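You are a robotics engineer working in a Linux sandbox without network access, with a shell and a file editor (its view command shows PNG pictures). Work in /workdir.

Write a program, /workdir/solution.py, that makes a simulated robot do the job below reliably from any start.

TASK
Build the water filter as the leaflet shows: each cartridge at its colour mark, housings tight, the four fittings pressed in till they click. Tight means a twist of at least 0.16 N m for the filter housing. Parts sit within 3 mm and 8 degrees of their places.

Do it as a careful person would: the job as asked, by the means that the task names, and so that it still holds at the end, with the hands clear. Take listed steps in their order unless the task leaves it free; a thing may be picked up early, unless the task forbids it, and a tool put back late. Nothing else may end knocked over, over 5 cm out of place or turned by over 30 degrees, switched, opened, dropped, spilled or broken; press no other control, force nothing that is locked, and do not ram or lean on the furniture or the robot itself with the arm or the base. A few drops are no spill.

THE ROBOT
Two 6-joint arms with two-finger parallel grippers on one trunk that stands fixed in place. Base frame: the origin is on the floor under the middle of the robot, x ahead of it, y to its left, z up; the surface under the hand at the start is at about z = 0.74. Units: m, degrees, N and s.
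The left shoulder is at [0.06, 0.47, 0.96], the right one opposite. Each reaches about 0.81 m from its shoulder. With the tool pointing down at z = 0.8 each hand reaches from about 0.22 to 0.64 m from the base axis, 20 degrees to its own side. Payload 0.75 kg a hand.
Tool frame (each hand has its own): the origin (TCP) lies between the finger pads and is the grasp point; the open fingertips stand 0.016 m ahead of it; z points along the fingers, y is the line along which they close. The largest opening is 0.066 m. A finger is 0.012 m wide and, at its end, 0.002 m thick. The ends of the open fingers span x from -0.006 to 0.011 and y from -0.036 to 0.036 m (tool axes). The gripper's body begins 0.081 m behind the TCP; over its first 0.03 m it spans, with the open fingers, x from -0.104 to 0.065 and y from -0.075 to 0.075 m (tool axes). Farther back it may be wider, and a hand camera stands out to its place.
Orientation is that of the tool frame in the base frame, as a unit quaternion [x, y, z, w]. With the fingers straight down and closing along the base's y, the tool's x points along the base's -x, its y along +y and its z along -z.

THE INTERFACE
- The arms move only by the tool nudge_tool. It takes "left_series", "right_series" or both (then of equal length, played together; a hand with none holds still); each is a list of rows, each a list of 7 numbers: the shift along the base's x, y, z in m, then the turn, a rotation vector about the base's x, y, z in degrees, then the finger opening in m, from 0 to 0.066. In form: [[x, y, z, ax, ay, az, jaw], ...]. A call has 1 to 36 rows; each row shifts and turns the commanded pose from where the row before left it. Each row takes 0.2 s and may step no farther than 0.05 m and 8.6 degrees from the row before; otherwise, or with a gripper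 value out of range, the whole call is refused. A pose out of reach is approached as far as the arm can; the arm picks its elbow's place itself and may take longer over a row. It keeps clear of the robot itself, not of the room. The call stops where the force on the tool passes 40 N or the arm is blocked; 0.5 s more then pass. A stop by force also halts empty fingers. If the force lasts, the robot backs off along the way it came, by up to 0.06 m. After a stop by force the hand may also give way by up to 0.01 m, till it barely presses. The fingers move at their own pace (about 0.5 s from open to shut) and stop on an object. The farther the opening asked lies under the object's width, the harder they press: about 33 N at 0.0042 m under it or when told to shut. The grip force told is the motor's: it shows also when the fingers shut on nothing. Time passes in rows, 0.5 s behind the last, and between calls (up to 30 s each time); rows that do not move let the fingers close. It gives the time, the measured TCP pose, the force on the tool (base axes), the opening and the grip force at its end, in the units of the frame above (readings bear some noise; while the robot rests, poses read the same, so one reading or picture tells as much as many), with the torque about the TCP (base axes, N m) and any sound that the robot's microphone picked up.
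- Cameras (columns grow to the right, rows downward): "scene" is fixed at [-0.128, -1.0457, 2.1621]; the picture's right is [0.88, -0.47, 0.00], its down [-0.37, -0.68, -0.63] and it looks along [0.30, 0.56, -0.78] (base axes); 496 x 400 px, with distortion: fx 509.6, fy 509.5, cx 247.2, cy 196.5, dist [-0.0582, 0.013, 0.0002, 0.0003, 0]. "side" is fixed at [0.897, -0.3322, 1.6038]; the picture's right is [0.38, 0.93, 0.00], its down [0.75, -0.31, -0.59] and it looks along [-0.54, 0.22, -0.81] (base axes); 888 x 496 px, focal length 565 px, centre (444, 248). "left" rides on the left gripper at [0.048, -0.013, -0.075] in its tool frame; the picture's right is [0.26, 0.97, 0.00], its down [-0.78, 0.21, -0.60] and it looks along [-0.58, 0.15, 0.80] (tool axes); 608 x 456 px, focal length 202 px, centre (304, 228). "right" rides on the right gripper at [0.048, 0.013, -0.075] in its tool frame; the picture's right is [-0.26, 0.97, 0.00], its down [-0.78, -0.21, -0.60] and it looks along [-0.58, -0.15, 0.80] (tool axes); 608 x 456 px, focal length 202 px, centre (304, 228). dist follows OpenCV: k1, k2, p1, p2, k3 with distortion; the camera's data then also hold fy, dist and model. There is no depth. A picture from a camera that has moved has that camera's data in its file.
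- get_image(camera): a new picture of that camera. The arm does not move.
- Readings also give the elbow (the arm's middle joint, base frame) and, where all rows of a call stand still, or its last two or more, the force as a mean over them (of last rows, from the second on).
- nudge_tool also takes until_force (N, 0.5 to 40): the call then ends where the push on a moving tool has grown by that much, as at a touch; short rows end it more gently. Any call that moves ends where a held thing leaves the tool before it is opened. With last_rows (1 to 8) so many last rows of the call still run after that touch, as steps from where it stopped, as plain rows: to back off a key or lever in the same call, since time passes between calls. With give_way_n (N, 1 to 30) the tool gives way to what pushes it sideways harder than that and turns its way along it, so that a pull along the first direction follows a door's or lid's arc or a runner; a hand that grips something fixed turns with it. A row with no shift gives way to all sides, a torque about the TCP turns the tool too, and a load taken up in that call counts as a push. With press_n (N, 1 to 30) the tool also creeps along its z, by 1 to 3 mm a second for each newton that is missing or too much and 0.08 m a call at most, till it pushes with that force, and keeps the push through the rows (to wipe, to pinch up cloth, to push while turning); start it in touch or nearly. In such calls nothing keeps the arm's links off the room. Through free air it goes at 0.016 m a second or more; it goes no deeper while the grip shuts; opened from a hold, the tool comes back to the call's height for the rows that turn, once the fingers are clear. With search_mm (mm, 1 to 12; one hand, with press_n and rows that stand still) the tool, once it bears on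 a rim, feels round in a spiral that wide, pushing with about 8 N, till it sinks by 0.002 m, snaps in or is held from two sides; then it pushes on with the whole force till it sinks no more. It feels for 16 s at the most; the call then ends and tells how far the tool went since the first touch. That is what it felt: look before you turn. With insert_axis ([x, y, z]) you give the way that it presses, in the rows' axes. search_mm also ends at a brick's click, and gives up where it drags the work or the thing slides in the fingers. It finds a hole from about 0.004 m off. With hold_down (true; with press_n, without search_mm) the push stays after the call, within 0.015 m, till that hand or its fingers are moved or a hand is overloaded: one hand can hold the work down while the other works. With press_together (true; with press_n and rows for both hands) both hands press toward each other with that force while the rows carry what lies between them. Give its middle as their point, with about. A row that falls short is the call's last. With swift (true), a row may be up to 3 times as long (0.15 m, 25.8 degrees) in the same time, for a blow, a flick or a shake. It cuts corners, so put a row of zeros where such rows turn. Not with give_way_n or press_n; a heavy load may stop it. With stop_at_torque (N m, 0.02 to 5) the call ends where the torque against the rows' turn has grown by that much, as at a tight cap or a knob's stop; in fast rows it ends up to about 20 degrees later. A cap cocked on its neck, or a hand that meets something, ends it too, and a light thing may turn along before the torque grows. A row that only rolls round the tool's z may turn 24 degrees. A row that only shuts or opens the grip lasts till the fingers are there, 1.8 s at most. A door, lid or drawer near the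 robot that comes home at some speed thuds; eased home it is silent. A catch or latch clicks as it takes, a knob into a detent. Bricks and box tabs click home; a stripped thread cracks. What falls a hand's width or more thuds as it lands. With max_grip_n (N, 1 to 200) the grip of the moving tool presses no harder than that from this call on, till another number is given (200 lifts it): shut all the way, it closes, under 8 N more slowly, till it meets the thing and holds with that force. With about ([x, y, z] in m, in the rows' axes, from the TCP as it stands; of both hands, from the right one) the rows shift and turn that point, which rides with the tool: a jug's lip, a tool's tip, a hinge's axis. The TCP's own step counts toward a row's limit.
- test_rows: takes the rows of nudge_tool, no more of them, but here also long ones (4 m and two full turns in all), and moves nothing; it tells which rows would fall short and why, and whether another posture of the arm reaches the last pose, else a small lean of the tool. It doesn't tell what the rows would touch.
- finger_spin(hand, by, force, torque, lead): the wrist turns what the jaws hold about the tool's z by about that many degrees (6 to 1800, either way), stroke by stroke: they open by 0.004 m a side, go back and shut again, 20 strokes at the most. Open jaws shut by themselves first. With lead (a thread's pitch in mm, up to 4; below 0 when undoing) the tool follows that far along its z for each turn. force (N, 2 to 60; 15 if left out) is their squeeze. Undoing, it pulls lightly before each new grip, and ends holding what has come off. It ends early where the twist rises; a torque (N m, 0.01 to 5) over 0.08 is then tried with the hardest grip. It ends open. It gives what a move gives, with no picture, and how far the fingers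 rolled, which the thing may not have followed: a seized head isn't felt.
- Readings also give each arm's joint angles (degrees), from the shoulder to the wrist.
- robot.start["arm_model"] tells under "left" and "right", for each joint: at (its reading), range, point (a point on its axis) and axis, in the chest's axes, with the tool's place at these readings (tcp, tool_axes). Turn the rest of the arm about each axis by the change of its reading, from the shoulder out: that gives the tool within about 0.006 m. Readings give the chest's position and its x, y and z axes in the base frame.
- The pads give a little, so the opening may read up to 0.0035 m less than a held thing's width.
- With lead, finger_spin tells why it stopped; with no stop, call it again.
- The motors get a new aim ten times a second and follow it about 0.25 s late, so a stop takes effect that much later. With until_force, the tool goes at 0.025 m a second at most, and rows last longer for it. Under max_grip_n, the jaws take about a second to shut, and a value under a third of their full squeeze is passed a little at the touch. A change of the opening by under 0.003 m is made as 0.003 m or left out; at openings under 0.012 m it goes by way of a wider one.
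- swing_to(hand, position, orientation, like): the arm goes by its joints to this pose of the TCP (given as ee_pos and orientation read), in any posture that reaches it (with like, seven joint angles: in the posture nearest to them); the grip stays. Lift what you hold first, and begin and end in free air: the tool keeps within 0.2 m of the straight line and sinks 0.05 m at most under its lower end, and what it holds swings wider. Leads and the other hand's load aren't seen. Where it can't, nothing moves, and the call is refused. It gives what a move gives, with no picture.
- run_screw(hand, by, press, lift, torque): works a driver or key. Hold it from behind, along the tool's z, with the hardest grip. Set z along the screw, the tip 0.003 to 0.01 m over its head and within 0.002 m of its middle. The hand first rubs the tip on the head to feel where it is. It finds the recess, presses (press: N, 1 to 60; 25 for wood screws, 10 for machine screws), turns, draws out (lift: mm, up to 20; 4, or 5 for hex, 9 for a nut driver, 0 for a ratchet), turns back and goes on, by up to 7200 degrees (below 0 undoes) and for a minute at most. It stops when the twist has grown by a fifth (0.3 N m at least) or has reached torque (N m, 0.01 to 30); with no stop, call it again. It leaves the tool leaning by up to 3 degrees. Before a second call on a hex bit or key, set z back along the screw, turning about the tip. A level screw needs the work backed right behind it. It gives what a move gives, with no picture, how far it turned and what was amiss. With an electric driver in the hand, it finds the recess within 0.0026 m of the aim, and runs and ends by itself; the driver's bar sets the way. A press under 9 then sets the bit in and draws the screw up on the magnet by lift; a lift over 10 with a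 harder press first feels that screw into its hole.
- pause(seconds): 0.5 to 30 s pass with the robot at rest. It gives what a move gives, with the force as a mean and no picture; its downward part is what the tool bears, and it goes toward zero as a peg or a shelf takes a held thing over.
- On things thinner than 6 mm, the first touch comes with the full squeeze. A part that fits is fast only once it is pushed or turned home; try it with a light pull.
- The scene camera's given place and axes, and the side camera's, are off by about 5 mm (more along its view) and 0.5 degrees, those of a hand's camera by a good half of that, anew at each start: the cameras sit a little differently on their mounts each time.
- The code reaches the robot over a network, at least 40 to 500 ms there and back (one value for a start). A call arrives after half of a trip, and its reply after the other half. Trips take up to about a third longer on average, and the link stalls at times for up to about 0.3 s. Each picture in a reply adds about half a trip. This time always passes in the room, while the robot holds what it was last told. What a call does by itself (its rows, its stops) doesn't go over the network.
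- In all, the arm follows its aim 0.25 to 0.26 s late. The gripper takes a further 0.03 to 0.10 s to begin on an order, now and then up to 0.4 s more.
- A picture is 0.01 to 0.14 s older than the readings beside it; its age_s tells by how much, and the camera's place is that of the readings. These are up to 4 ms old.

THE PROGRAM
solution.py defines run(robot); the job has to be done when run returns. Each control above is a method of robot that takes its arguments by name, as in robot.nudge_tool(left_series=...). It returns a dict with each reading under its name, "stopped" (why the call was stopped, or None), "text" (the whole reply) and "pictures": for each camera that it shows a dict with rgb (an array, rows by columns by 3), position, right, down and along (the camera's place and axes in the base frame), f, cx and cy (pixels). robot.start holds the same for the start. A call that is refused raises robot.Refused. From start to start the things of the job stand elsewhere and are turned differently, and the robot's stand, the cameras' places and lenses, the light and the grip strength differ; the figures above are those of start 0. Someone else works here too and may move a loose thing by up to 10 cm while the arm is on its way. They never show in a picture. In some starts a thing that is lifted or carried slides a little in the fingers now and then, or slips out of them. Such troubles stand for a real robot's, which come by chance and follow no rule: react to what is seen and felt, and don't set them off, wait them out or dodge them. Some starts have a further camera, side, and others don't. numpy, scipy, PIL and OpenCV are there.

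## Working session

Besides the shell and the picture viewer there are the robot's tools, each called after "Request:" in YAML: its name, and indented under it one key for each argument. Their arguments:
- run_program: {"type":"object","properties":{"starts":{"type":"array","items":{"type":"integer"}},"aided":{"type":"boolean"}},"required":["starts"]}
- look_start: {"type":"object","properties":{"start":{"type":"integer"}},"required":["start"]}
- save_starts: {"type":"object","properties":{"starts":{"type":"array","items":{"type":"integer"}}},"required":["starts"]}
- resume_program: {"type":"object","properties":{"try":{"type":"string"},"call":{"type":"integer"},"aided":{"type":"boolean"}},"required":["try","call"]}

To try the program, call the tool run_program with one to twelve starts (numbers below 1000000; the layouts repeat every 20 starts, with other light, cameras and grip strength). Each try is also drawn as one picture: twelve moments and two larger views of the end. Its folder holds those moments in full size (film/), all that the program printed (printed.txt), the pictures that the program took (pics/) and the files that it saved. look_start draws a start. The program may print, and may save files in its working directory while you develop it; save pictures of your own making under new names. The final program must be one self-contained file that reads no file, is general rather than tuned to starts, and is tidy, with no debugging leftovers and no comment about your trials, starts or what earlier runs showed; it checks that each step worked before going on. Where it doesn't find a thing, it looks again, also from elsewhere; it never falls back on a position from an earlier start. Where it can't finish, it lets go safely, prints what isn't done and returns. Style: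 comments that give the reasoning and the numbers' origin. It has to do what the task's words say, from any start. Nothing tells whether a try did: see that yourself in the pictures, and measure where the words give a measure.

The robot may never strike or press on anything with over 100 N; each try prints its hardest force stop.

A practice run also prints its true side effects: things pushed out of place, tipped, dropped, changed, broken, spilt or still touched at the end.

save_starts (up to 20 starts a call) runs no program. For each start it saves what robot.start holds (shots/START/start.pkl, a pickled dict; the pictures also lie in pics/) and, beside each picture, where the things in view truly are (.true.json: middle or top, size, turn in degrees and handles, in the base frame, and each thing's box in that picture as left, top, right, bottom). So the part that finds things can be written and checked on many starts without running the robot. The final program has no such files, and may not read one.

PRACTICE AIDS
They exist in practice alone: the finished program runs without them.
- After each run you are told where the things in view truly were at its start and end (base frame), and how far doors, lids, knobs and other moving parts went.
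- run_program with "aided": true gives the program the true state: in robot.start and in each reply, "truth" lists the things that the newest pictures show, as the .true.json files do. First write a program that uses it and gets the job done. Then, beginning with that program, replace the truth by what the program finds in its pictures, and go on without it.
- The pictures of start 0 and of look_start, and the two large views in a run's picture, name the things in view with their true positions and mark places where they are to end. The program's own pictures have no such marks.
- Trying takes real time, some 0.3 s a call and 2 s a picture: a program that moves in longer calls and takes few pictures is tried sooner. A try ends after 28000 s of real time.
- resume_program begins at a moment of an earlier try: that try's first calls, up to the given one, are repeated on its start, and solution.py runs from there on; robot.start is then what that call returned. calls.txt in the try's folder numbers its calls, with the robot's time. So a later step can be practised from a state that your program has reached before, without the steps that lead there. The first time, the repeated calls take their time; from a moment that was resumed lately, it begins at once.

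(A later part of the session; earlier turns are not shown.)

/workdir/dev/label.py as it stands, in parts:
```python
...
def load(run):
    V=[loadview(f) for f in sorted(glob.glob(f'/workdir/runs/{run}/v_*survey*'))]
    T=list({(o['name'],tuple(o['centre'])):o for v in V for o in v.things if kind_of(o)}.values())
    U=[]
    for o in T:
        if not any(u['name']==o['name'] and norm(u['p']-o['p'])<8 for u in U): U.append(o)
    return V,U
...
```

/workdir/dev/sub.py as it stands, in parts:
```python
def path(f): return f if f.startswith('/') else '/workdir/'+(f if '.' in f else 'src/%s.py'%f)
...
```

```bash
cd /workdir && python3 - <<'E'
import glob,json,re,cv2,numpy as np,os
for s,sock in ((160,(0.51,-0.25)),(166,(0.56,-0.10)),(179,(0.608,-0.205))):
    calls={int(l.split()[0]):(float(l.split()[1]),l.split()[3]) for l in open(f'runs/038_start{s}/calls.txt')}
    ps=sorted(glob.glob(f'runs/038_start{s}/pics/*_right.png')+glob.glob(f'runs/038_start{s}/pics/*_left.png'))
    out=[]
    for p in ps:
        n=int(os.path.basename(p)[:3]); j=json.load(open(p[:-3]+'json'))
        if n and calls.get(n,(0,))[0]>900: out.append((n,calls[n][0],p.split('_')[-1][0],[round(v*1000) for v in j['position']]))
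    print(s)
    print(' '.join(f"{n}:{t:.0f}{h}{pos}".replace(' ','') for n,t,h,pos in out if n<660 and n>400))
E
grep -n "^TAPS" -B1 -A2 solution.py; grep -n "^SPOUT" -A8 solution.py | head -50; grep -n "def hover" -A22 solution.py; grep -n "^def above" -A6 solution.py; grep -n "^def aim" -A14 solution.py; grep -n "^def let_go" -A14 solution.py
```

```text
160
401:1102r[541,-185,954] 406:1110r[541,-184,952] 411:1119r[541,-184,949] 417:1127r[542,-184,948] 421:1134r[485,-184,946] 429:1148r[454,-122,950] 432:1153r[308,-559,840] 437:1162r[315,-542,838] 440:1166r[419,-140,926] 445:1178r[422,-141,916] 467:1230r[418,-141,916] 485:1266r[422,-138,916] 494:1284r[279,-492,863] 499:1302r[250,-501,841] 504:1308r[265,-493,837] 507:1314r[402,-112,926] 510:1323r[402,-112,905] 514:1329r[378,-106,916] 519:1340r[387,-104,911] 521:1345r[275,-256,878] 525:1358r[274,-255,858] 530:1378r[324,-296,910] 536:1393r[324,-298,908] 538:1398r[473,-23,936] 542:1405r[472,-25,913] 547:1412r[383,-280,971] 549:1414r[337,-228,951] 552:1420r[386,-324,899] 560:1431r[374,-307,897] 564:1437r[450,-111,927] 568:1445r[450,-112,908] 573:1455r[504,-397,991] 575:1460r[440,-325,937] 577:1465r[558,-487,977] 579:1471r[423,-442,964] 582:1489r[416,-443,922] 588:1518r[478,-418,914] 592:1529r[488,-233,958] 597:1538r[489,-234,936] 614:1653r[491,-232,928] 625:1743r[428,-222,953] 627:1748r[476,-263,1018] 629:1753r[429,-199,987] 631:1784r[518,-345,994] 634:1792r[380,-260,937] 636:1819r[316,-275,986] 638:1822r[513,-322,945] 641:1829r[424,-244,959] 648:1885r[434,-265,1000] 650:1891r[533,-263,1028] 652:1895r[516,-346,995] 654:1905r[499,-175,1008] 657:1910r[607,-232,978] 659:1931r[573,-325,956]
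166
403:1068l[561,129,947] 407:1079l[508,168,944] 415:1110l[474,69,954] 419:1121r[432,-151,871] 424:1142r[483,-160,844] 426:1147r[497,-58,959] 429:1158r[499,-57,868] 433:1169l[473,72,958] 436:1177l[479,2,916] 440:1192l[480,2,915] 443:1199l[480,2,914] 446:1203l[479,2,913] 449:1214l[479,2,913] 452:1219l[479,4,914] 455:1231l[479,3,912] 459:1240l[479,2,912] 462:1244l[479,3,910] 465:1248l[479,2,911] 468:1255l[478,3,910] 471:1258l[479,3,909] 475:1264l[479,2,909] 478:1277l[479,3,908] 481:1283l[479,14,908] 489:1298l[475,70,957] 492:1307r[442,-276,843] 497:1316r[451,-263,839] 499:1321r[473,1,925] 502:1330r[472,-2,903] 508:1354l[428,118,894] 516:1368l[436,103,890] 518:1371l[418,123,886] 522:1378l[416,122,878] 524:1380l[416,122,867] 531:1390r[420,-349,972] 533:1393r[341,-222,941] 535:1395r[399,-202,835] 541:1410r[401,-227,833] 543:1418r[426,6,859] 546:1427r[426,4,840] 551:1466r[510,-268,978] 554:1474r[624,-358,966] 558:1505r[490,-180,935] 560:1527r[436,-276,929] 562:1532r[428,-263,884] 568:1588r[482,-254,857] 570:1592r[493,-63,897] 576:1628r[494,-90,898] 580:1656r[496,-89,889] 588:1712r[493,-89,877] 592:1735r[511,-164,997] 595:1746r[437,-123,930] 597:1754r[530,-56,1008] 600:1767r[574,-233,967] 602:1774r[516,-272,993] 604:1796r[576,-208,945] 606:1799r[380,-75,994] 608:1821r[641,-126,922] 611:1830r[467,-165,997] 613:1831r[453,-121,949] 615:1836r[707,-456,949] 617:1841r[390,12,950] 619:1845r[415,-28,982] 621:1851r[613,-398,958] 625:1872l[516,257,996] 628:1877r[389,-371,956] 630:1883r[587,-510,972] 633:1891l[582,296,957] 635:1896l[488,461,980] 637:1908l[425,313,951] 640:1914l[536,224,930] 642:1929l[604,522,954] 644:1935l[566,445,991] 646:1956l[435,517,948] 651:1984r[581,-136,1024] 654:2007l[495,-21,984] 657:2034r[599,-215,990]
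179
403:1152l[507,134,948] 406:1160l[522,50,907] 409:1164l[523,50,906] 413:1174l[523,49,906] 416:1179l[523,50,906] 419:1187l[523,50,904] 422:1193l[522,50,904] 426:1206l[523,50,904] 429:1219l[522,50,903] 432:1231l[522,50,902] 435:1244l[522,50,902] 438:1256l[523,49,900] 442:1274l[522,51,900] 448:1300l[520,79,899] 452:1319l[510,26,972] 455:1331r[498,-246,906] 460:1344r[536,-245,866] 462:1354r[532,-123,978] 468:1367r[535,-124,888] 471:1371r[508,-158,944] 474:1382r[582,-178,905] 477:1387r[583,-179,904] 480:1391r[583,-179,905] 484:1401r[584,-178,903] 487:1407r[584,-178,903] 490:1411r[584,-178,902] 493:1416r[584,-178,902] 496:1421r[583,-178,901] 499:1426r[583,-178,899] 503:1441r[584,-178,898] 506:1448r[584,-177,897] 509:1454r[584,-178,897] 516:1464r[519,-40,952] 518:1468r[393,-353,878] 522:1483r[396,-353,874] 525:1493r[370,-275,872] 529:1507r[456,-302,883] 536:1523r[438,-295,882] 538:1526r[483,-131,843] 542:1533r[482,-131,832] 552:1556r[483,-130,826] 557:1578l[432,-21,866] 560:1584l[412,-28,830] 566:1597l[447,-38,844] 568:1599l[447,18,840] 571:1604l[444,16,821] 577:1615r[510,-352,968] 580:1620r[566,-419,939] 583:1626r[590,-240,862] 588:1634r[584,-256,864] 590:1637r[470,-82,888] 597:1650r[470,-82,870] 604:1666r[555,-360,982] 606:1674r[535,-269,934] 608:1696r[549,-454,960] 610:1700r[480,-362,932] 612:1727r[478,-396,880] 618:1774r[525,-369,855] 620:1782r[534,-177,898] 624:1814r[535,-176,878] 644:1960r[535,-176,866] 655:2049r[483,-189,913] 657:2055r[548,-210,1010] 659:2067r[584,-289,994]
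1575-# Where a part that has met a rim is tried next (mm): the fits have about 1 mm of play; the aim mostly errs by as much.
1576:TAPS = [(0, 0, 0)] + [spin(turn(Z, k * 137.5 * DEG), 1.05 * np.sqrt(k) * X) for k in range(20)]
1577-# A housing stands on its thread 9 mm above the seal and is home after three turns.
1578-THREAD, HOME = 9.0, 1080 * DEG
599:SPOUT_HOLDERS = [(190, -305, 0, 16), (*SOCKETS['spout'], 33, 47)]
600-UPRIGHT, PORT = TURNS[0], shift(31 * Z) @ SIDEWAYS
601-
602-SEAL = Kind('seal', Shape([disc('black', 28, 0, 8, bore=24)]), [(UPRIGHT, 0), (turn(Y, 34 * DEG), None)])
603-SEAL.add([wall_grasp(lean, side) for lean in range(-60, 61, 15) for side in (1, -1)])
604-
605-CARTRIDGES = [Kind(colour + ' cartridge', Shape([disc(colour, 19, 0, 84, (1.5, 1.5), 6.2)], 8),
606-                   [(UPRIGHT, 0), (SIDEWAYS, 20)], np.concatenate([TURNS, shift(84 * Z) @ UPSIDE_DOWN @ TURNS])
607-                   ).handle(38, shift(42 * Z), 40, (0, 12, 24), (0, 9), weight=0.6) for colour in ('white', 'black', 'orange')]
--
636:SPOUT = Kind('spout', Shape([disc('chrome', 5.3, 0, 17, (1, 0)), disc('chrome', 9, 16, 42, (0, 4))] + bend('chrome', 5, ARCH), 6),
637-             [(UPRIGHT, None), (SIDEWAYS @ TURNS[6], 12), (SIDEWAYS @ TURNS[18], 12)], TURNS[:1], SPOUT_HOLDERS)
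638-# Chrome slides in the pads at about the force that clicks it in, so the spout is held just above its shoulder.
639-# The fingertips flex and squeeze a thin tube out; they are only used where the ground leaves no choice.
640:SPOUT.handle(10, shift(77 * Z), 35, (-20,), (3,), TURNS).handle(10, shift(77 * Z), 35, (-20,), (10,), TURNS, cost=5)
641-FITTINGS = ELBOW, METER, SPOUT, WHEEL
642-
643-
644-class Thing:
645-    def __init__(self, shape, pose):
646-        self.shape, self.pose = shape, pose
647-
648-    @property
1939:    def hover(self, arm, spot):
1940-        """Carries the held part above a spot. Gives whether it can be put there the way it now sits in the hand."""
1941-        for _ in range(3):
1942-            costs = placing_costs(self.world, arm, spot)
1943-            if np.isinf(costs.min()):
1944-                break
1945-            miss = difference(arm.part.pose, shift(spot.lift * Z) @ spot.pose)
1946-            if np.isfinite(costs[0]) and norm(miss[:3]) < 8 and norm(miss[3:]) < 10 * DEG:
1947-                arm.settle(aim(arm, spot, spot.lift), 3)
1948-                return True
1949-            arm.regard(invert(arm.part.kind.symmetry[costs.argmin()]))
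1950-            self.move(arm, aim(arm, spot, spot.lift))
1951-            inspect(arm)
1952-        return False
1953-
1954-    def put(self, arm, spot, skill):
1955-        part = arm.part
1956-        skill(arm, spot)
1957-        let_go(arm, part.kind.jaw[arm.row], part.kind.back[arm.row])
1958-        part.pose = spot.pose if spot.world else resting(self.world, part.shape, spot.pose)
1959-        part.misses, part.vain = 0, []
1960-        part.oriented &= part.kind is not METER                         # it may roll or turn as it is let go
1961-        lean = 3 if spot.depth else 0.3                                 # the board pins its height and tilt
1590:def above(part, spot):
1591-    return (place(part.pose) - place(spot.pose))[2]
1592-
1593-
1594-def push(arm, tool, force, aside=0.0, **options):
1595-    """Moves the held part to where it may touch, bearing down on it with this force, and perhaps aside."""
1596-    arm.world.jolt(0.15)
1585:def aim(arm, spot, height=0.0, offset=0.0):
1586-    """The tool pose that puts the held part so far above a spot."""
1587-    return shift(height * Z + offset) @ spot.pose @ invert(arm.held)
1588-
1589-
1590-def above(part, spot):
1591-    return (place(part.pose) - place(spot.pose))[2]
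1592-
1593-
1594-def push(arm, tool, force, aside=0.0, **options):
1595-    """Moves the held part to where it may touch, bearing down on it with this force, and perhaps aside."""
1596-    arm.world.jolt(0.15)
1597-    return arm.line(tool, 0.15, rest=2, free=False, bend=arm.bend(aside - force * Z, place(arm.part.pose)), **options)
1598-
1599-
1645:def let_go(arm, jaw, back):
1646-    """Opens the fingers and draws them back."""
1647-    arm.relax()
1648-    arm.part = None
1649-    arm.grip(jaw)
1650-    tools = arm.tool() @ shift(-np.linspace(back, 0, 6)[:, None] * Z)
1651-    arm.line(tools[np.argmax(slack(arm.joints(tools)) > -4 * DEG)], 0.5, rest=2)
1652-
1653-
1654-def insert(arm, spot):
1655-    """Lowers the held part into its fit. Where it stays on the rim it is lifted and tried a little aside."""
1656-    for count, offset in enumerate(TAPS):
1657-        arm.line(aim(arm, spot, spot.depth + 2.5, offset), rest=2)
1658-        if above(arm.part, spot) < spot.depth + 8:
1659-            if count % 4 == 1:
```

```bash
cd /workdir && python3 - <<'E'
import glob,cv2,numpy as np
rows=[]
for s,ns in ((160,(588,592,597,614,625)),(166,(568,570,576,580,588,592)),(179,(618,620,624,644,655))):
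    for n in ns:
        p=glob.glob(f'runs/038_start{s}/pics/{n:03d}_*.png')[0]
        im=cv2.resize(cv2.imread(p),(456,342)); cv2.putText(im,f'{s} #{n}',(5,20),0,0.7,(0,255,255),2); rows.append(im)
cv2.imwrite('spoutfail.png',np.vstack([np.hstack(rows[i:i+4]) for i in range(0,16,4)]))
E
sed -n 590,626p runs/038_start160/calls.txt | tr '\n' ';'; echo; sed -n 568,593p runs/038_start166/calls.txt | tr '\n' ';'; echo; sed -n 618,657p runs/038_start179/calls.txt | tr '\n' ';'; echo; for f in runs/037_start*/log.txt; do echo $f; sed -n '/STEP spo14/,/DONE spo14/p' $f | grep "push\|TROUBLE" | cut -c1-110 | head -14 | awk '{printf "   %s\n",$0}'; done | head -120
```

```text
590 1522.9 s swing_to;591 1523.7 s swing_to;592 1529.2 s nudge_tool;593 1529.3 s get_image;594 1533.8 s nudge_tool;595 1533.9 s get_image;596 1538.4 s nudge_tool;597 1538.5 s get_image;598 1544.7 s nudge_tool;599 1544.8 s get_image;600 1561.2 s nudge_tool;601 1561.3 s get_image;602 1565.2 s nudge_tool;603 1565.3 s get_image;604 1588.3 s nudge_tool;605 1588.4 s get_image;606 1597.1 s nudge_tool;607 1602.7 s nudge_tool;608 1602.8 s get_image;609 1626.6 s nudge_tool;610 1626.8 s get_image;611 1630.3 s nudge_tool;612 1630.4 s get_image;613 1652.5 s nudge_tool;614 1652.6 s get_image;615 1655.3 s nudge_tool;616 1655.4 s get_image;617 1680.0 s nudge_tool;618 1680.1 s get_image;619 1684.0 s nudge_tool;620 1684.1 s get_image;621 1711.9 s nudge_tool;622 1712.0 s get_image;623 1716.0 s nudge_tool;624 1716.0 s get_image;625 1743.3 s nudge_tool;626 1743.5 s get_image;
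568 1587.7 s nudge_tool;569 1587.8 s get_image;570 1592.0 s nudge_tool;571 1595.4 s nudge_tool;572 1595.5 s get_image;573 1618.7 s nudge_tool;574 1618.8 s get_image;575 1623.6 s nudge_tool;576 1627.8 s nudge_tool;577 1627.9 s get_image;578 1651.7 s nudge_tool;579 1651.8 s get_image;580 1656.0 s nudge_tool;581 1656.1 s get_image;582 1680.2 s nudge_tool;583 1680.3 s get_image;584 1684.8 s nudge_tool;585 1685.0 s get_image;586 1708.2 s nudge_tool;587 1708.3 s get_image;588 1712.2 s nudge_tool;589 1712.4 s get_image;590 1729.5 s swing_to;591 1730.4 s swing_to;592 1735.0 s nudge_tool;593 1740.5 s nudge_tool;
618 1773.7 s get_image;619 1778.8 s nudge_tool;620 1782.5 s nudge_tool;621 1782.8 s get_image;622 1809.1 s nudge_tool;623 1813.8 s nudge_tool;624 1814.1 s get_image;625 1818.7 s nudge_tool;626 1818.9 s get_image;627 1846.7 s nudge_tool;628 1847.0 s get_image;629 1851.5 s nudge_tool;630 1856.2 s nudge_tool;631 1856.5 s get_image;632 1885.3 s nudge_tool;633 1885.5 s get_image;634 1891.0 s nudge_tool;635 1891.3 s get_image;636 1920.2 s nudge_tool;637 1920.5 s get_image;638 1924.2 s nudge_tool;639 1929.0 s nudge_tool;640 1929.2 s get_image;641 1955.7 s nudge_tool;642 1955.9 s get_image;643 1960.2 s nudge_tool;644 1960.4 s get_image;645 1989.3 s nudge_tool;646 1989.5 s get_image;647 1993.4 s nudge_tool;648 1993.6 s get_image;649 2022.2 s nudge_tool;650 2022.5 s get_image;651 2026.9 s nudge_tool;652 2027.1 s get_image;653 2044.5 s swing_to;654 2045.4 s swing_to;655 2049.4 s nudge_tool;656 2055.0 s nudge_tool;657 2055.2 s get_image;
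runs/037_start140/log.txt
   #718 t2088   push 1.5 err [-0.5 0.5 -1.9 0.0 0.2 -0.2] B[202.8 -161.1 111.1] t0 y-92 Fz1.1 
   #720 t2091   push 5 err [-0.4 0.4 2.1 -0.2 -0.0 -0.0] B[203.0 -160.9 106.2] t0 y-92 Fz8.6 
   #721 t2093   push 12 err [0.5 0.5 1.9 0.2 -0.4 -0.4] B[203.6 -160.9 105.8] t0 y-92 Fz16.5 
   #722 t2094   push 18 err [-0.1 0.4 0.2 -0.1 -0.2 -0.2] B[203.2 -160.9 104.2] t0 y-92 Fz16.9 
runs/037_start141/log.txt
   #528 t1412   push 1.5 err [-2.3 0.1 -3.0 -0.2 0.2 0.1] B[199.7 -162.0 110.1] t0 y-92 Fz1.0 
   #530 t1415   push 5 err [-0.8 0.5 1.4 0.0 0.1 0.2] B[201.3 -161.3 105.3] t0 y-92 Fz8.1 
   #531 t1416   push 12 err [-0.2 0.5 1.3 0.1 0.1 -0.1] B[201.7 -161.3 105.2] t0 y-92 Fz16.0 
   #532 t1418   push 18 err [0.1 0.3 0.7 0.4 0.3 -0.3] B[202.0 -161.6 104.4] t1 y-92 Fz18.5 
   #533 t1420   push 24 err [-0.0 -0.3 -0.5 0.8 0.5 -0.5] B[201.8 -162.2 103.1] t1 y-93 Fz25.7 
runs/037_start143/log.txt
   #559 t1562   push 1.5 err [-1.0 0.7 -2.2 -0.1 0.6 0.2] B[201.3 -161.2 110.9] t1 y-92 Fz1.0 
   #561 t1564   push 5 err [0.3 0.2 1.8 0.2 0.1 0.2] B[202.5 -161.5 105.7] t0 y-92 Fz8.3 
   #562 t1566   push 12 err [0.3 0.2 1.6 0.1 0.2 -0.1] B[202.5 -161.5 105.5] t0 y-93 Fz13.3 
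   #563 t1568   push 18 err [0.1 0.5 0.7 0.2 0.1 0.2] B[202.3 -161.2 104.6] t0 y-92 Fz19.5 
   #564 t1570   push 24 err [0.5 0.5 -0.1 0.1 -0.1 -0.1] B[202.6 -161.2 103.8] t0 y-93 Fz23.3 
runs/037_start144/log.txt
   #508 t1333   push 1.5 err [-1.1 0.2 -2.3 0.0 0.4 0.1] B[200.9 -160.4 110.6] t0 y-91 Fz1.6 
   #510 t1335   push 5 err [-0.0 0.4 1.5 0.1 0.1 -0.0] B[202.1 -159.9 105.5] t0 y-92 Fz7.9 
   #511 t1337   push 12 err [-0.1 0.4 1.2 0.2 -0.1 0.2] B[202.1 -159.9 105.0] t0 y-91 Fz16.9 
   #512 t1338   push 18 err [-0.0 0.5 1.1 0.2 0.1 0.0] B[202.1 -159.8 104.9] t0 y-91 Fz19.4 
   #513 t1340   push 24 err [-0.1 0.3 -0.1 0.6 0.1 -0.3] B[201.8 -160.0 103.6] t1 y-92 Fz27.0 
runs/037_start145/log.txt
   #464 t1347   push 1.5 err [-0.6 0.5 -1.2 0.0 0.0 -0.2] B[202.5 -160.1 111.8] t0 y-92 Fz2.3 
   #466 t1350   push 5 err [-0.7 0.7 1.7 -0.0 -0.1 -0.2] B[202.4 -159.8 105.7] t0 y-92 Fz9.9 
   #467 t1351   push 12 err [-0.5 0.8 1.5 -0.2 -0.2 0.2] B[202.7 -159.7 105.6] t0 y-91 Fz16.9 
   #468 t1353   push 18 err [-0.3 1.0 1.2 0.0 0.0 -0.2] B[202.8 -159.4 105.2] t0 y-92 Fz21.0 
   #469 t1355   push 24 err [-0.7 0.7 0.4 0.1 0.1 -0.4] B[202.3 -159.7 104.3] t0 y-92 Fz23.6 
runs/037_start149/log.txt
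   #578 t1757   push 1.5 err [-0.7 -0.2 -3.1 0.1 0.1 -0.1] B[202.0 -160.9 109.8] t0 y-91 Fz1.1 
   #580 t1760   push 5 err [-0.1 0.2 1.3 -0.0 -0.2 0.0] B[202.9 -160.1 105.3] t0 y-91 Fz8.0 
   #581 t1761   push 12 err [0.2 0.2 1.0 0.1 -0.2 0.1] B[203.2 -160.1 105.0] t0 y-91 Fz15.2 
   #582 t1763   push 18 err [0.4 0.0 0.0 0.0 -0.0 -0.2] B[203.3 -160.3 104.0] t0 y-92 Fz20.0 
   #583 t1765   push 24 err [-0.6 -0.8 -1.6 0.9 0.4 -0.3] B[202.4 -161.3 101.9] t1 y-92 Fz17.9 
runs/037_start150/log.txt
   #487 t1467   push 1.5 err [-1.3 0.6 -1.8 -0.0 0.0 -0.3] B[198.5 -160.8 111.2] t0 y-93 Fz1.6 
   #489 t1470   push 5 err [0.2 -0.1 1.9 -0.0 -0.3 -0.5] B[199.9 -161.2 105.9] t0 y-93 Fz7.4 
   #490 t1472   push 12 err [0.2 -0.1 1.6 0.1 -0.5 -0.4] B[199.9 -161.3 105.6] t0 y-93 Fz14.7 
   #491 t1474   push 18 err [0.2 -0.1 1.4 0.1 -0.4 -0.4] B[200.0 -161.3 105.4] t0 y-93 Fz17.5 
   #492 t1476   push 24 err [0.4 0.1 -1.6 0.3 -0.2 -0.1] B[200.3 -161.2 102.3] t0 y-92 Fz19.4 
   #493 t1478   push 30 err [0.2 -0.3 -2.6 -0.4 0.1 -0.2] B[200.1 -161.4 101.5] t0 y-93 Fz18.2 
runs/037_start151/log.txt
   #598 t1624   push 1.5 err [-1.4 0.1 -1.8 -0.1 0.2 0.0] B[202.7 -160.3 111.2] t0 y-91 Fz2.1 
   #600 t1626   push 5 err [0.2 0.1 2.0 0.2 -0.0 -0.2] B[204.1 -160.1 105.8] t0 y-92 Fz7.1 
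   #601 t1628   push 12 err [0.5 -0.1 1.9 0.3 -0.2 -0.4] B[204.2 -160.3 105.7] t0 y-92 Fz16.0 
   #602 t1629   push 18 err [0.5 -0.1 1.6 0.1 -0.3 -0.4] B[204.2 -160.3 105.5] t0 y-92 Fz19.3 
   #603 t1631   push 24 err [0.4 -0.2 0.7 0.3 -0.1 -0.2] B[204.3 -160.4 104.5] t0 y-92 Fz25.0 
runs/037_start152/log.txt
   #456 t1183   push 1.5 err [-0.7 -0.1 -2.0 -0.1 0.1 -0.2] B[199.8 -161.6 111.0] t0 y-92 Fz1.6 
   #458 t1185   push 5 err [0.2 -0.2 1.7 -0.1 -0.3 -0.2] B[200.7 -161.5 105.7] t0 y-92 Fz9.6 
   #459 t1186   push 12 err [0.3 -0.2 1.3 -0.1 -0.1 0.0] B[201.0 -161.5 105.4] t0 y-92 Fz16.1 
   #460 t1188   push 18 err [-0.2 -0.1 0.2 0.3 0.0 -0.3] B[200.3 -161.4 104.0] t0 y-92 Fz19.7 
runs/037_start155/log.txt
   #541 t1575   push 1.5 err [-1.5 0.1 -4.7 -0.2 0.3 0.0] B[196.2 -162.2 108.4] t0 y-93 Fz1.0 
   #543 t1578   push 5 err [0.5 1.0 1.9 0.1 -0.1 -0.1] B[198.2 -161.1 105.8] t0 y-93 Fz7.8 
   #544 t1579   push 12 err [0.1 0.6 1.8 0.5 0.0 -0.1] B[197.8 -161.5 105.5] t0 y-93 Fz8.0 
   #545 t1581   push 18 err [0.3 0.9 1.3 0.3 0.0 -0.2] B[198.0 -161.2 105.2] t0 y-93 Fz20.5 
   #546 t1582   push 24 err [-0.0 0.5 1.3 0.6 0.2 -0.1] B[197.8 -161.7 104.9] t1 y-93 Fz19.6 
   #547 t1584   push 30 err [0.1 0.9 0.2 0.7 0.2 0.0] B[198.0 -161.3 103.8] t1 y-93 Fz29.5 
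runs/037_start157/log.txt
   #608 t1648   push 1.5 err [-0.7 -0.7 -3.6 0.1 0.4 -0.1] B[181.8 -161.3 109.3] t0 y-96 Fz1.6 
   #610 t1650   push 5 err [1.0 -0.2 1.8 0.4 0.1 0.0] B[183.5 -160.8 105.6] t0 y-96 Fz6.9 
   #611 t1652   push 12 err [1.7 -0.1 0.8 0.5 -0.2 0.3] B[184.3 -160.7 104.5] t1 y-96 Fz13.7 
   #612 t1653   push 18 err [2.0 0.1 -0.0 0.6 -0.3 0.2] B[184.5 -160.5 103.7] t1 y-96 Fz17.3 
   #613 t1655   push 24 err [1.0 -0.2 0.1 0.8 0.5 0.1] B[183.6 -160.9 103.7] t1 y-96 Fz16.3 
   #614 t1656   push 30 err [0.8 0.1 -1.2 1.0 0.5 0.2] B[183.5 -160.6 102.3] t1 y-96 Fz28.5 
runs/037_start158/log.txt
   #686 t1850   push 1.5 err [0.9 0.6 6.9 1.1 -0.8 -0.1] B[228.6 -150.1 119.9] t1 y-38 Fz8.6 
   #692 t1858   push 1.5 err [0.4 1.7 6.5 1.0 -0.7 0.0] B[228.2 -148.9 119.5] t1 y-38 Fz7.2 
   #697 t1867   push 1.5 err [0.5 0.4 6.6 0.8 -0.7 0.0] B[227.6 -149.5 119.6] t1 y-38 Fz9.0 
   #701 t1873   push 1.5 err [-0.2 0.3 6.9 0.9 -0.8 0.1] B[227.8 -151.8 119.9] t1 y-38 Fz8.5 
   #704 t1878   push 1.5 err [0.7 0.3 6.5 1.0 -0.9 0.1] B[229.6 -148.9 119.6] t1 y-38 Fz7.3 
   #710 t1887   push 1.5 err [0.8 0.4 6.8 0.9 -0.7 0.1] B[226.6 -150.6 119.8] t1 y-38 Fz8.0 
   #715 t1895   push 1.5 err [1.1 -0.6 6.7 0.8 -0.9 -0.3] B[230.8 -152.6 119.9] t1 y-38 Fz7.8 
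   #720 t1903   push 1.5 err [0.9 0.1 6.5 0.7 -0.8 -0.2] B[228.0 -148.0 119.6] t1 y-38 Fz7.6 
   #722 t1906   push 1.5 err [0.6 0.7 6.9 0.8 -0.8 0.1] B[227.2 -152.4 120.0] t1 y-38 Fz7.9 
   #728 t1914   push 1.5 err [0.6 0.5 6.6 0.9 -0.9 -0.2] B[231.1 -149.2 119.8] t1 y-38 Fz7.4 
   #730 t1918   push 1.5 err [1.2 -0.1 6.8 0.7 -0.7 -0.1] B[226.1 -149.5 119.8] t1 y-38 Fz6.6 
   #732 t1922   push 1.5 err [0.6 0.6 6.8 0.6 -0.7 -0.2] B[229.8 -153.0 119.9] t1 y-38 Fz7.9 
   #734 t1925   push 1.5 err [0.5 1.2 6.5 0.6 -0.7 -0.2] B[229.3 -146.1 119.6] t1 y-38 Fz7.3 
   #740 t1934   push 1.5 err [0.2 1.4 6.8 0.8 -0.7 0.2] B[224.9 -150.9 119.8] t1 y-38 Fz6.6 
```

View /workdir/spoutfail.png

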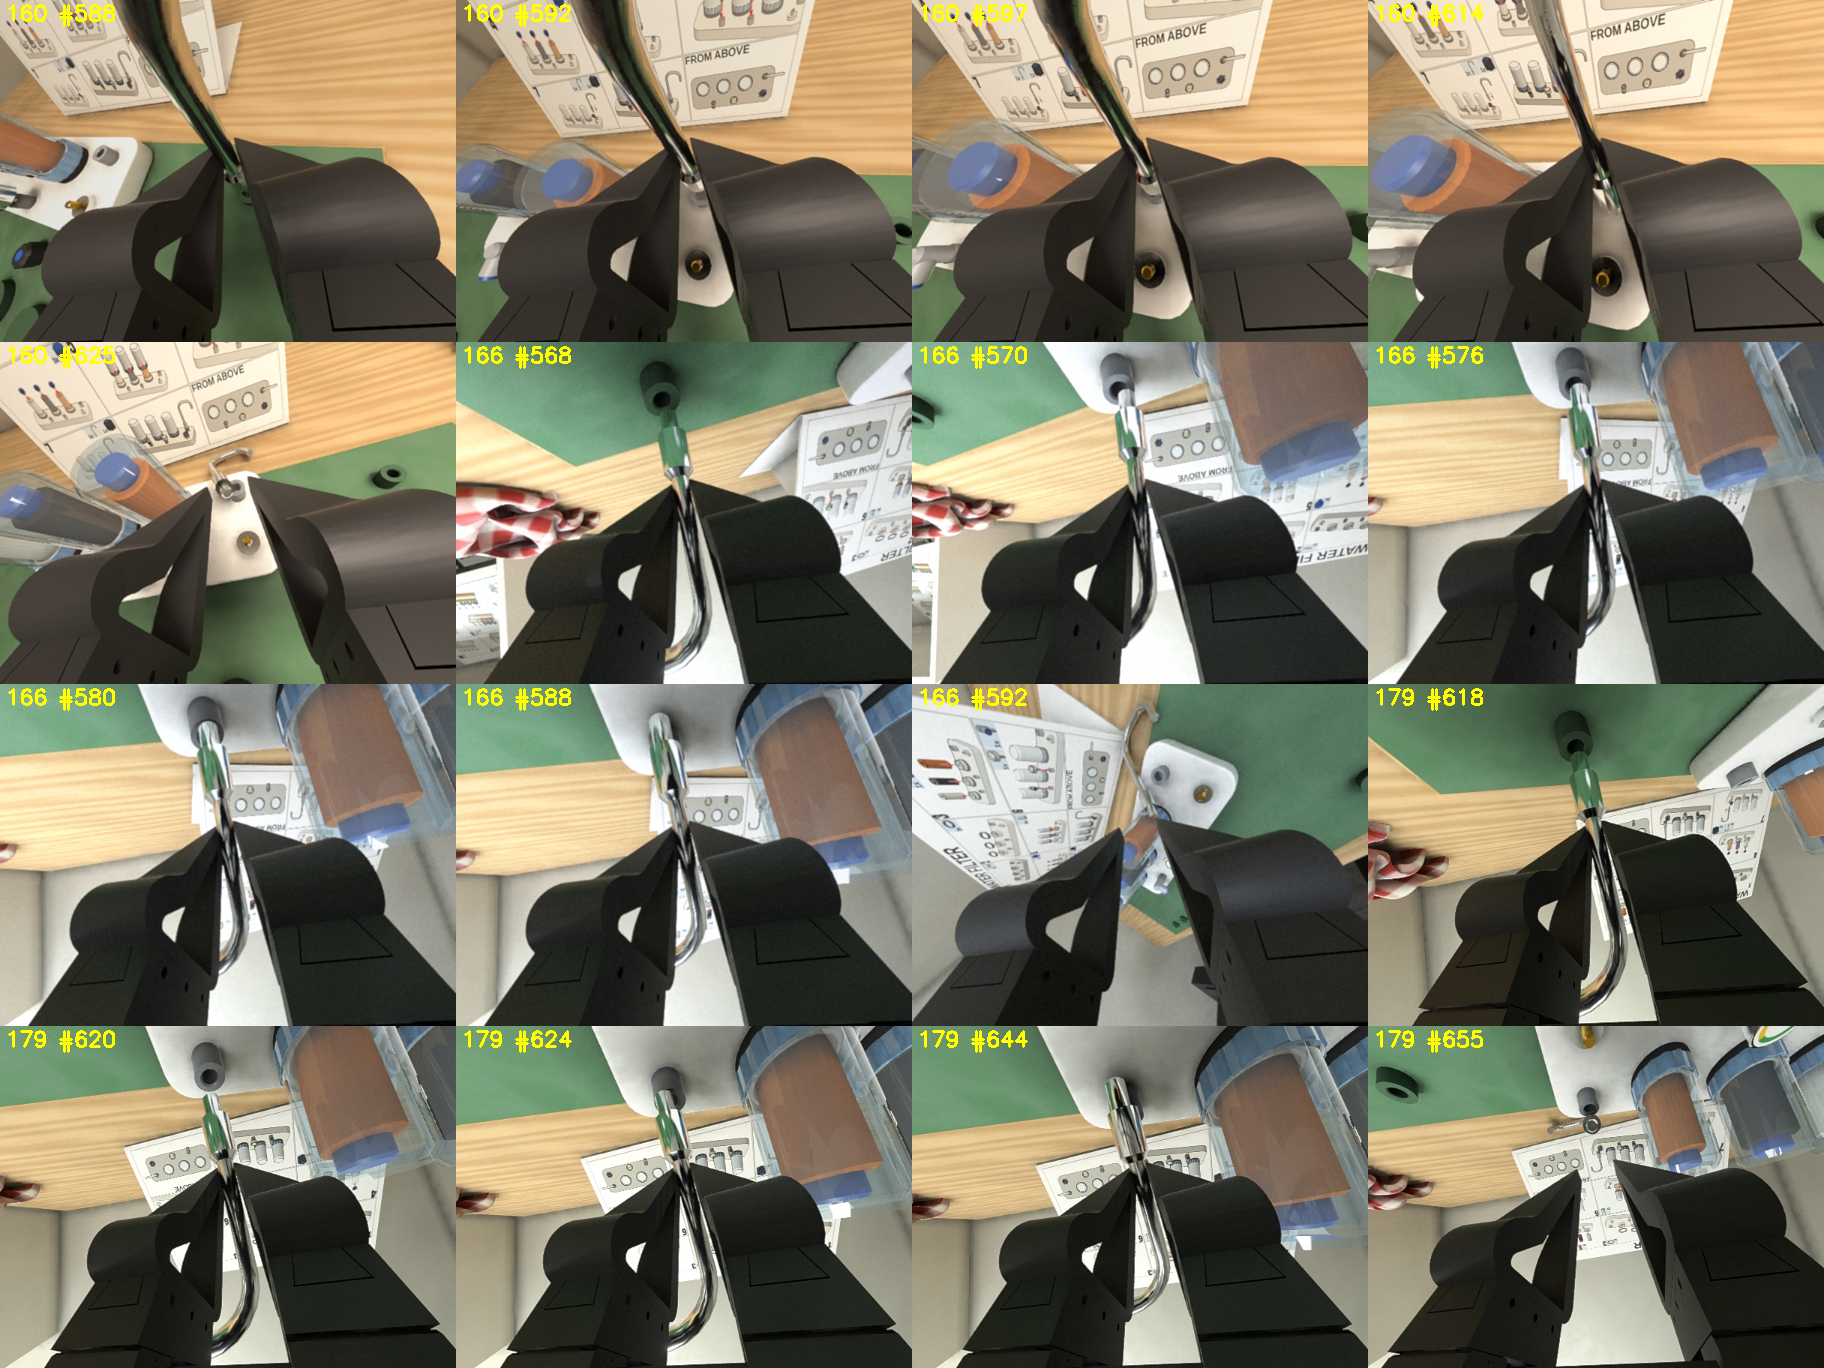

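```bash
cd /workdir && nproc; python3 - <<'E'
import glob,json,re,cv2,numpy as np,os
for s,lo,hi in ((160,580,627),(166,560,594),(179,610,657),(168,230,420)):
    calls=[(int(l.split()[0]),float(l.split()[1]),l.split()[3]) for l in open(f'runs/038_start{s}/calls.txt')]
    ps=[p for p in sorted(glob.glob(f'runs/038_start{s}/pics/*.png')) if not os.path.basename(p).startswith('000')]
    g=[c for c in calls if c[2]=='get_image']
    print(s)
    prev=0; out=[]
    for c,p in zip(g,ps):
        n=int(os.path.basename(p)[:3]); j=json.load(open(p[:-3]+'json'))
        if lo<=n<=hi: out.append(f"p{n}=c{c[0]}(+{c[0]-prev-1}) t{c[1]:.0f} {p.split('_')[-1][0]}{[round(v*1000) for v in j['position']]}".replace(', ',','))
        prev=c[0]
    print(' | '.join(out))
E
grep -n "    def look(self" -A28 solution.py; grep -n "    def settle" -A16 solution.py
```

```text
2
160
p582=c529(+2) t1375 r[416,-443,922] | p588=c535(+5) t1384 r[478,-418,914] | p592=c538(+2) t1398 r[488,-233,958] | p597=c543(+4) t1405 r[489,-234,936] | p614=c560(+16) t1431 r[491,-232,928] | p625=c571(+10) t1449 r[428,-222,953] | p627=c573(+1) t1455 r[476,-263,1018]
166
p560=c507(+1) t1344 r[436,-276,929] | p562=c509(+1) t1354 r[428,-263,884] | p568=c515(+5) t1364 r[482,-254,857] | p570=c517(+1) t1368 r[493,-63,897] | p576=c523(+5) t1378 r[494,-90,898] | p580=c527(+3) t1383 r[496,-89,889] | p588=c535(+7) t1395 r[493,-89,877] | p592=c539(+3) t1406 r[511,-164,997]
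179
p610=c554(+1) t1562 r[480,-362,932] | p612=c556(+1) t1575 r[478,-396,880] | p618=c562(+5) t1587 r[525,-369,855] | p620=c564(+1) t1593 r[534,-177,898] | p624=c568(+3) t1599 r[535,-176,878] | p644=c587(+18) t1632 r[535,-176,866] | p655=c598(+10) t1650 r[483,-189,913] | p657=c600(+1) t1658 r[548,-210,1010]
168
p235=c198(+7) t487 l[352,244,880] | p237=c200(+1) t491 l[467,145,980] | p243=c206(+5) t501 l[468,145,962] | p247=c209(+2) t507 l[468,144,990] | p249=c211(+1) t514 l[392,302,880] | p254=c216(+4) t522 l[392,277,882] | p256=c218(+1) t528 l[510,-30,985] | p261=c222(+3) t534 l[508,-30,968] | p264=c225(+2) t540 l[501,-7,993] | p266=c227(+1) t549 l[519,351,921] | p271=c232(+4) t558 l[507,368,893] | p274=c234(+1) t566 l[424,15,916] | p281=c241(+6) t583 l[439,58,1091] | p283=c243(+1) t587 l[521,105,1087] | p287=c246(+2) t600 r[470,-49,1081] | p289=c248(+1) t604 r[568,-109,945] | p291=c250(+1) t608 r[580,-121,955] | p294=c253(+2) t623 l[356,18,1017] | p296=c255(+1) t628 l[226,-108,953] | p299=c257(+1) t632 l[345,-11,947] | p302=c260(+2) t646 r[539,-348,966] | p305=c263(+2) t657 l[529,231,946] | p309=c266(+2) t668 r[346,-359,944] | p312=c269(+2) t676 l[336,268,948] | p315=c272(+2) t688 r[520,-532,949] | p317=c274(+1) t692 r[514,-247,944] | p319=c276(+1) t699 r[564,-290,949] | p321=c278(+1) t703 r[387,-220,949] | p324=c280(+1) t711 r[245,-441,953] | p327=c283(+2) t720 l[530,432,945] | p329=c285(+1) t730 l[282,516,968] | p331=c287(+1) t734 l[337,490,949] | p335=c290(+2) t745 r[282,-249,952] | p337=c292(+1) t751 r[505,-442,947] | p340=c295(+2) t765 l[241,384,963] | p343=c298(+2) t772 r[335,-415,952] | p349=c303(+4) t785 l[461,90,1086] | p352=c306(+2) t797 r[467,-50,1079] | p354=c308(+1) t806 r[401,0,1069] | p356=c310(+1) t812 r[580,-86,962] | p358=c312(+1) t816 r[554,-35,992] |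 p362=c315(+2) t828 l[517,168,1028] | p364=c317(+1) t837 l[458,375,959] | p366=c319(+1) t842 l[335,46,946] | p369=c322(+2) t854 r[490,-388,946] | p372=c325(+2) t862 l[529,231,945] | p376=c328(+2) t875 r[554,-531,948] | p379=c331(+2) t884 l[336,268,948] | p381=c333(+1) t892 l[341,442,968] | p384=c336(+2) t901 r[518,-249,943] | p386=c338(+1) t912 r[429,-504,954] | p389=c340(+1) t916 r[329,-211,952] | p391=c342(+1) t925 r[230,-70,930] | p394=c345(+2) t935 l[529,431,947] | p397=c348(+2) t951 r[466,-390,964] | p400=c351(+2) t960 l[336,436,953] | p403=c353(+1) t968 l[279,531,956] | p406=c356(+2) t977 r[501,-440,945] | p408=c358(+1) t988 r[470,-72,949] | p410=c360(+1) t994 r[337,-362,940] | p414=c364(+3) t1006 r[468,-48,1077] | p417=c367(+2) t1017 l[459,90,1086]
817:    def look(self):
818-        """A picture whose camera is placed by the fixed edges in it; it also refines the calibration."""
819-        picture = self.robot.get_image(camera=self.name)['pictures'][self.name]
820-        q = inverse(invert(self.shoulder) @ camera_pose(picture) @ invert(MOUNTS[self.name]))
821-        pose, slope = self.camera_slope(q)
822-        view = View(dict(picture, rgb=picture['rgb'][:-40]), pose)        # the lowest rows show the gripper's body
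823-        centres, radii = hand_balls(pose @ invert(self.mount()), self.width)
824-        view.fingers = centres[:2 * len(FINGER)], radii[:2 * len(FINGER)]
825-        spread = slope @ self.spread @ slope.T + JITTER
826-        world, slip = self.world, self.world.slip
827-        doubt = view.focal[0] * np.sqrt(np.trace(spread[3:, 3:])
828-                                        + (np.trace(spread[:3, :3]) + np.trace(world.slip_spread)) / 200 ** 2)    # pixels
829-        stages = [(40, (5, 3, 2), 6000), (12, (3, 2, 1.5), 500), (5, (1.5, 1), 0)]
830-        information, view.share = register(view, world, spread, stages[0 if doubt > 6 else 1 if doubt > 2 else 2:])
831-        if view.share > 0.3:
832-            firm = np.linalg.inv(world.slip_spread)
833-            own = np.linalg.inv(information + block_diag(1e-9 * np.eye(6), firm))[:6, :6]
834-            world.slip_spread = np.linalg.inv(information + block_diag(np.linalg.inv(spread), firm))[6:, 6:]
835-            self.sights.append((q, view.pose, np.linalg.inv(own + JITTER), slope))
836-            self.calibrate()
837-        else:
838-            view.move(pose)
839-            world.slide(slip)
840-        self.take(self.reply)
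841-        self.gain = balance(view, world, self.gain)
842-        return view
843-
844-    def sight_fingers(self, view):
845-        """Finds the camera's place on its mount from the outline of the empty fingers."""
993:    def settle(self, tool, within, weights=(1, 1, 0.4)):
994-        """Moves again while the scatter leaves a miss; its upright part matters less."""
995-        for _ in range(3):
996-            if norm((place(tool) - place(self.tool())) * weights) > within:
997-                self.line(tool, rest=2)
998-
999-    def relax(self):
1000-        """The next move first takes away what the aims push with."""
1001-        self.queue([self.aim_for(self.q, 0)] * 2)
1002-
1003-    def bend(self, force, point, twist=(0, 0, 0)):
1004-        """How far the aims must lead the joints for the hand to push with this force (N) at this point."""
1005-        moment = np.cross(point - place(self.tool()), force) / 1000 + twist
1006-        wrench = spin(invert(self.base()), np.array([force / 1000, moment])).ravel()
1007-        return wrench @ jacobian(self.q) / STIFFNESS
1008-
1009-    def grip(self, jaw):
```

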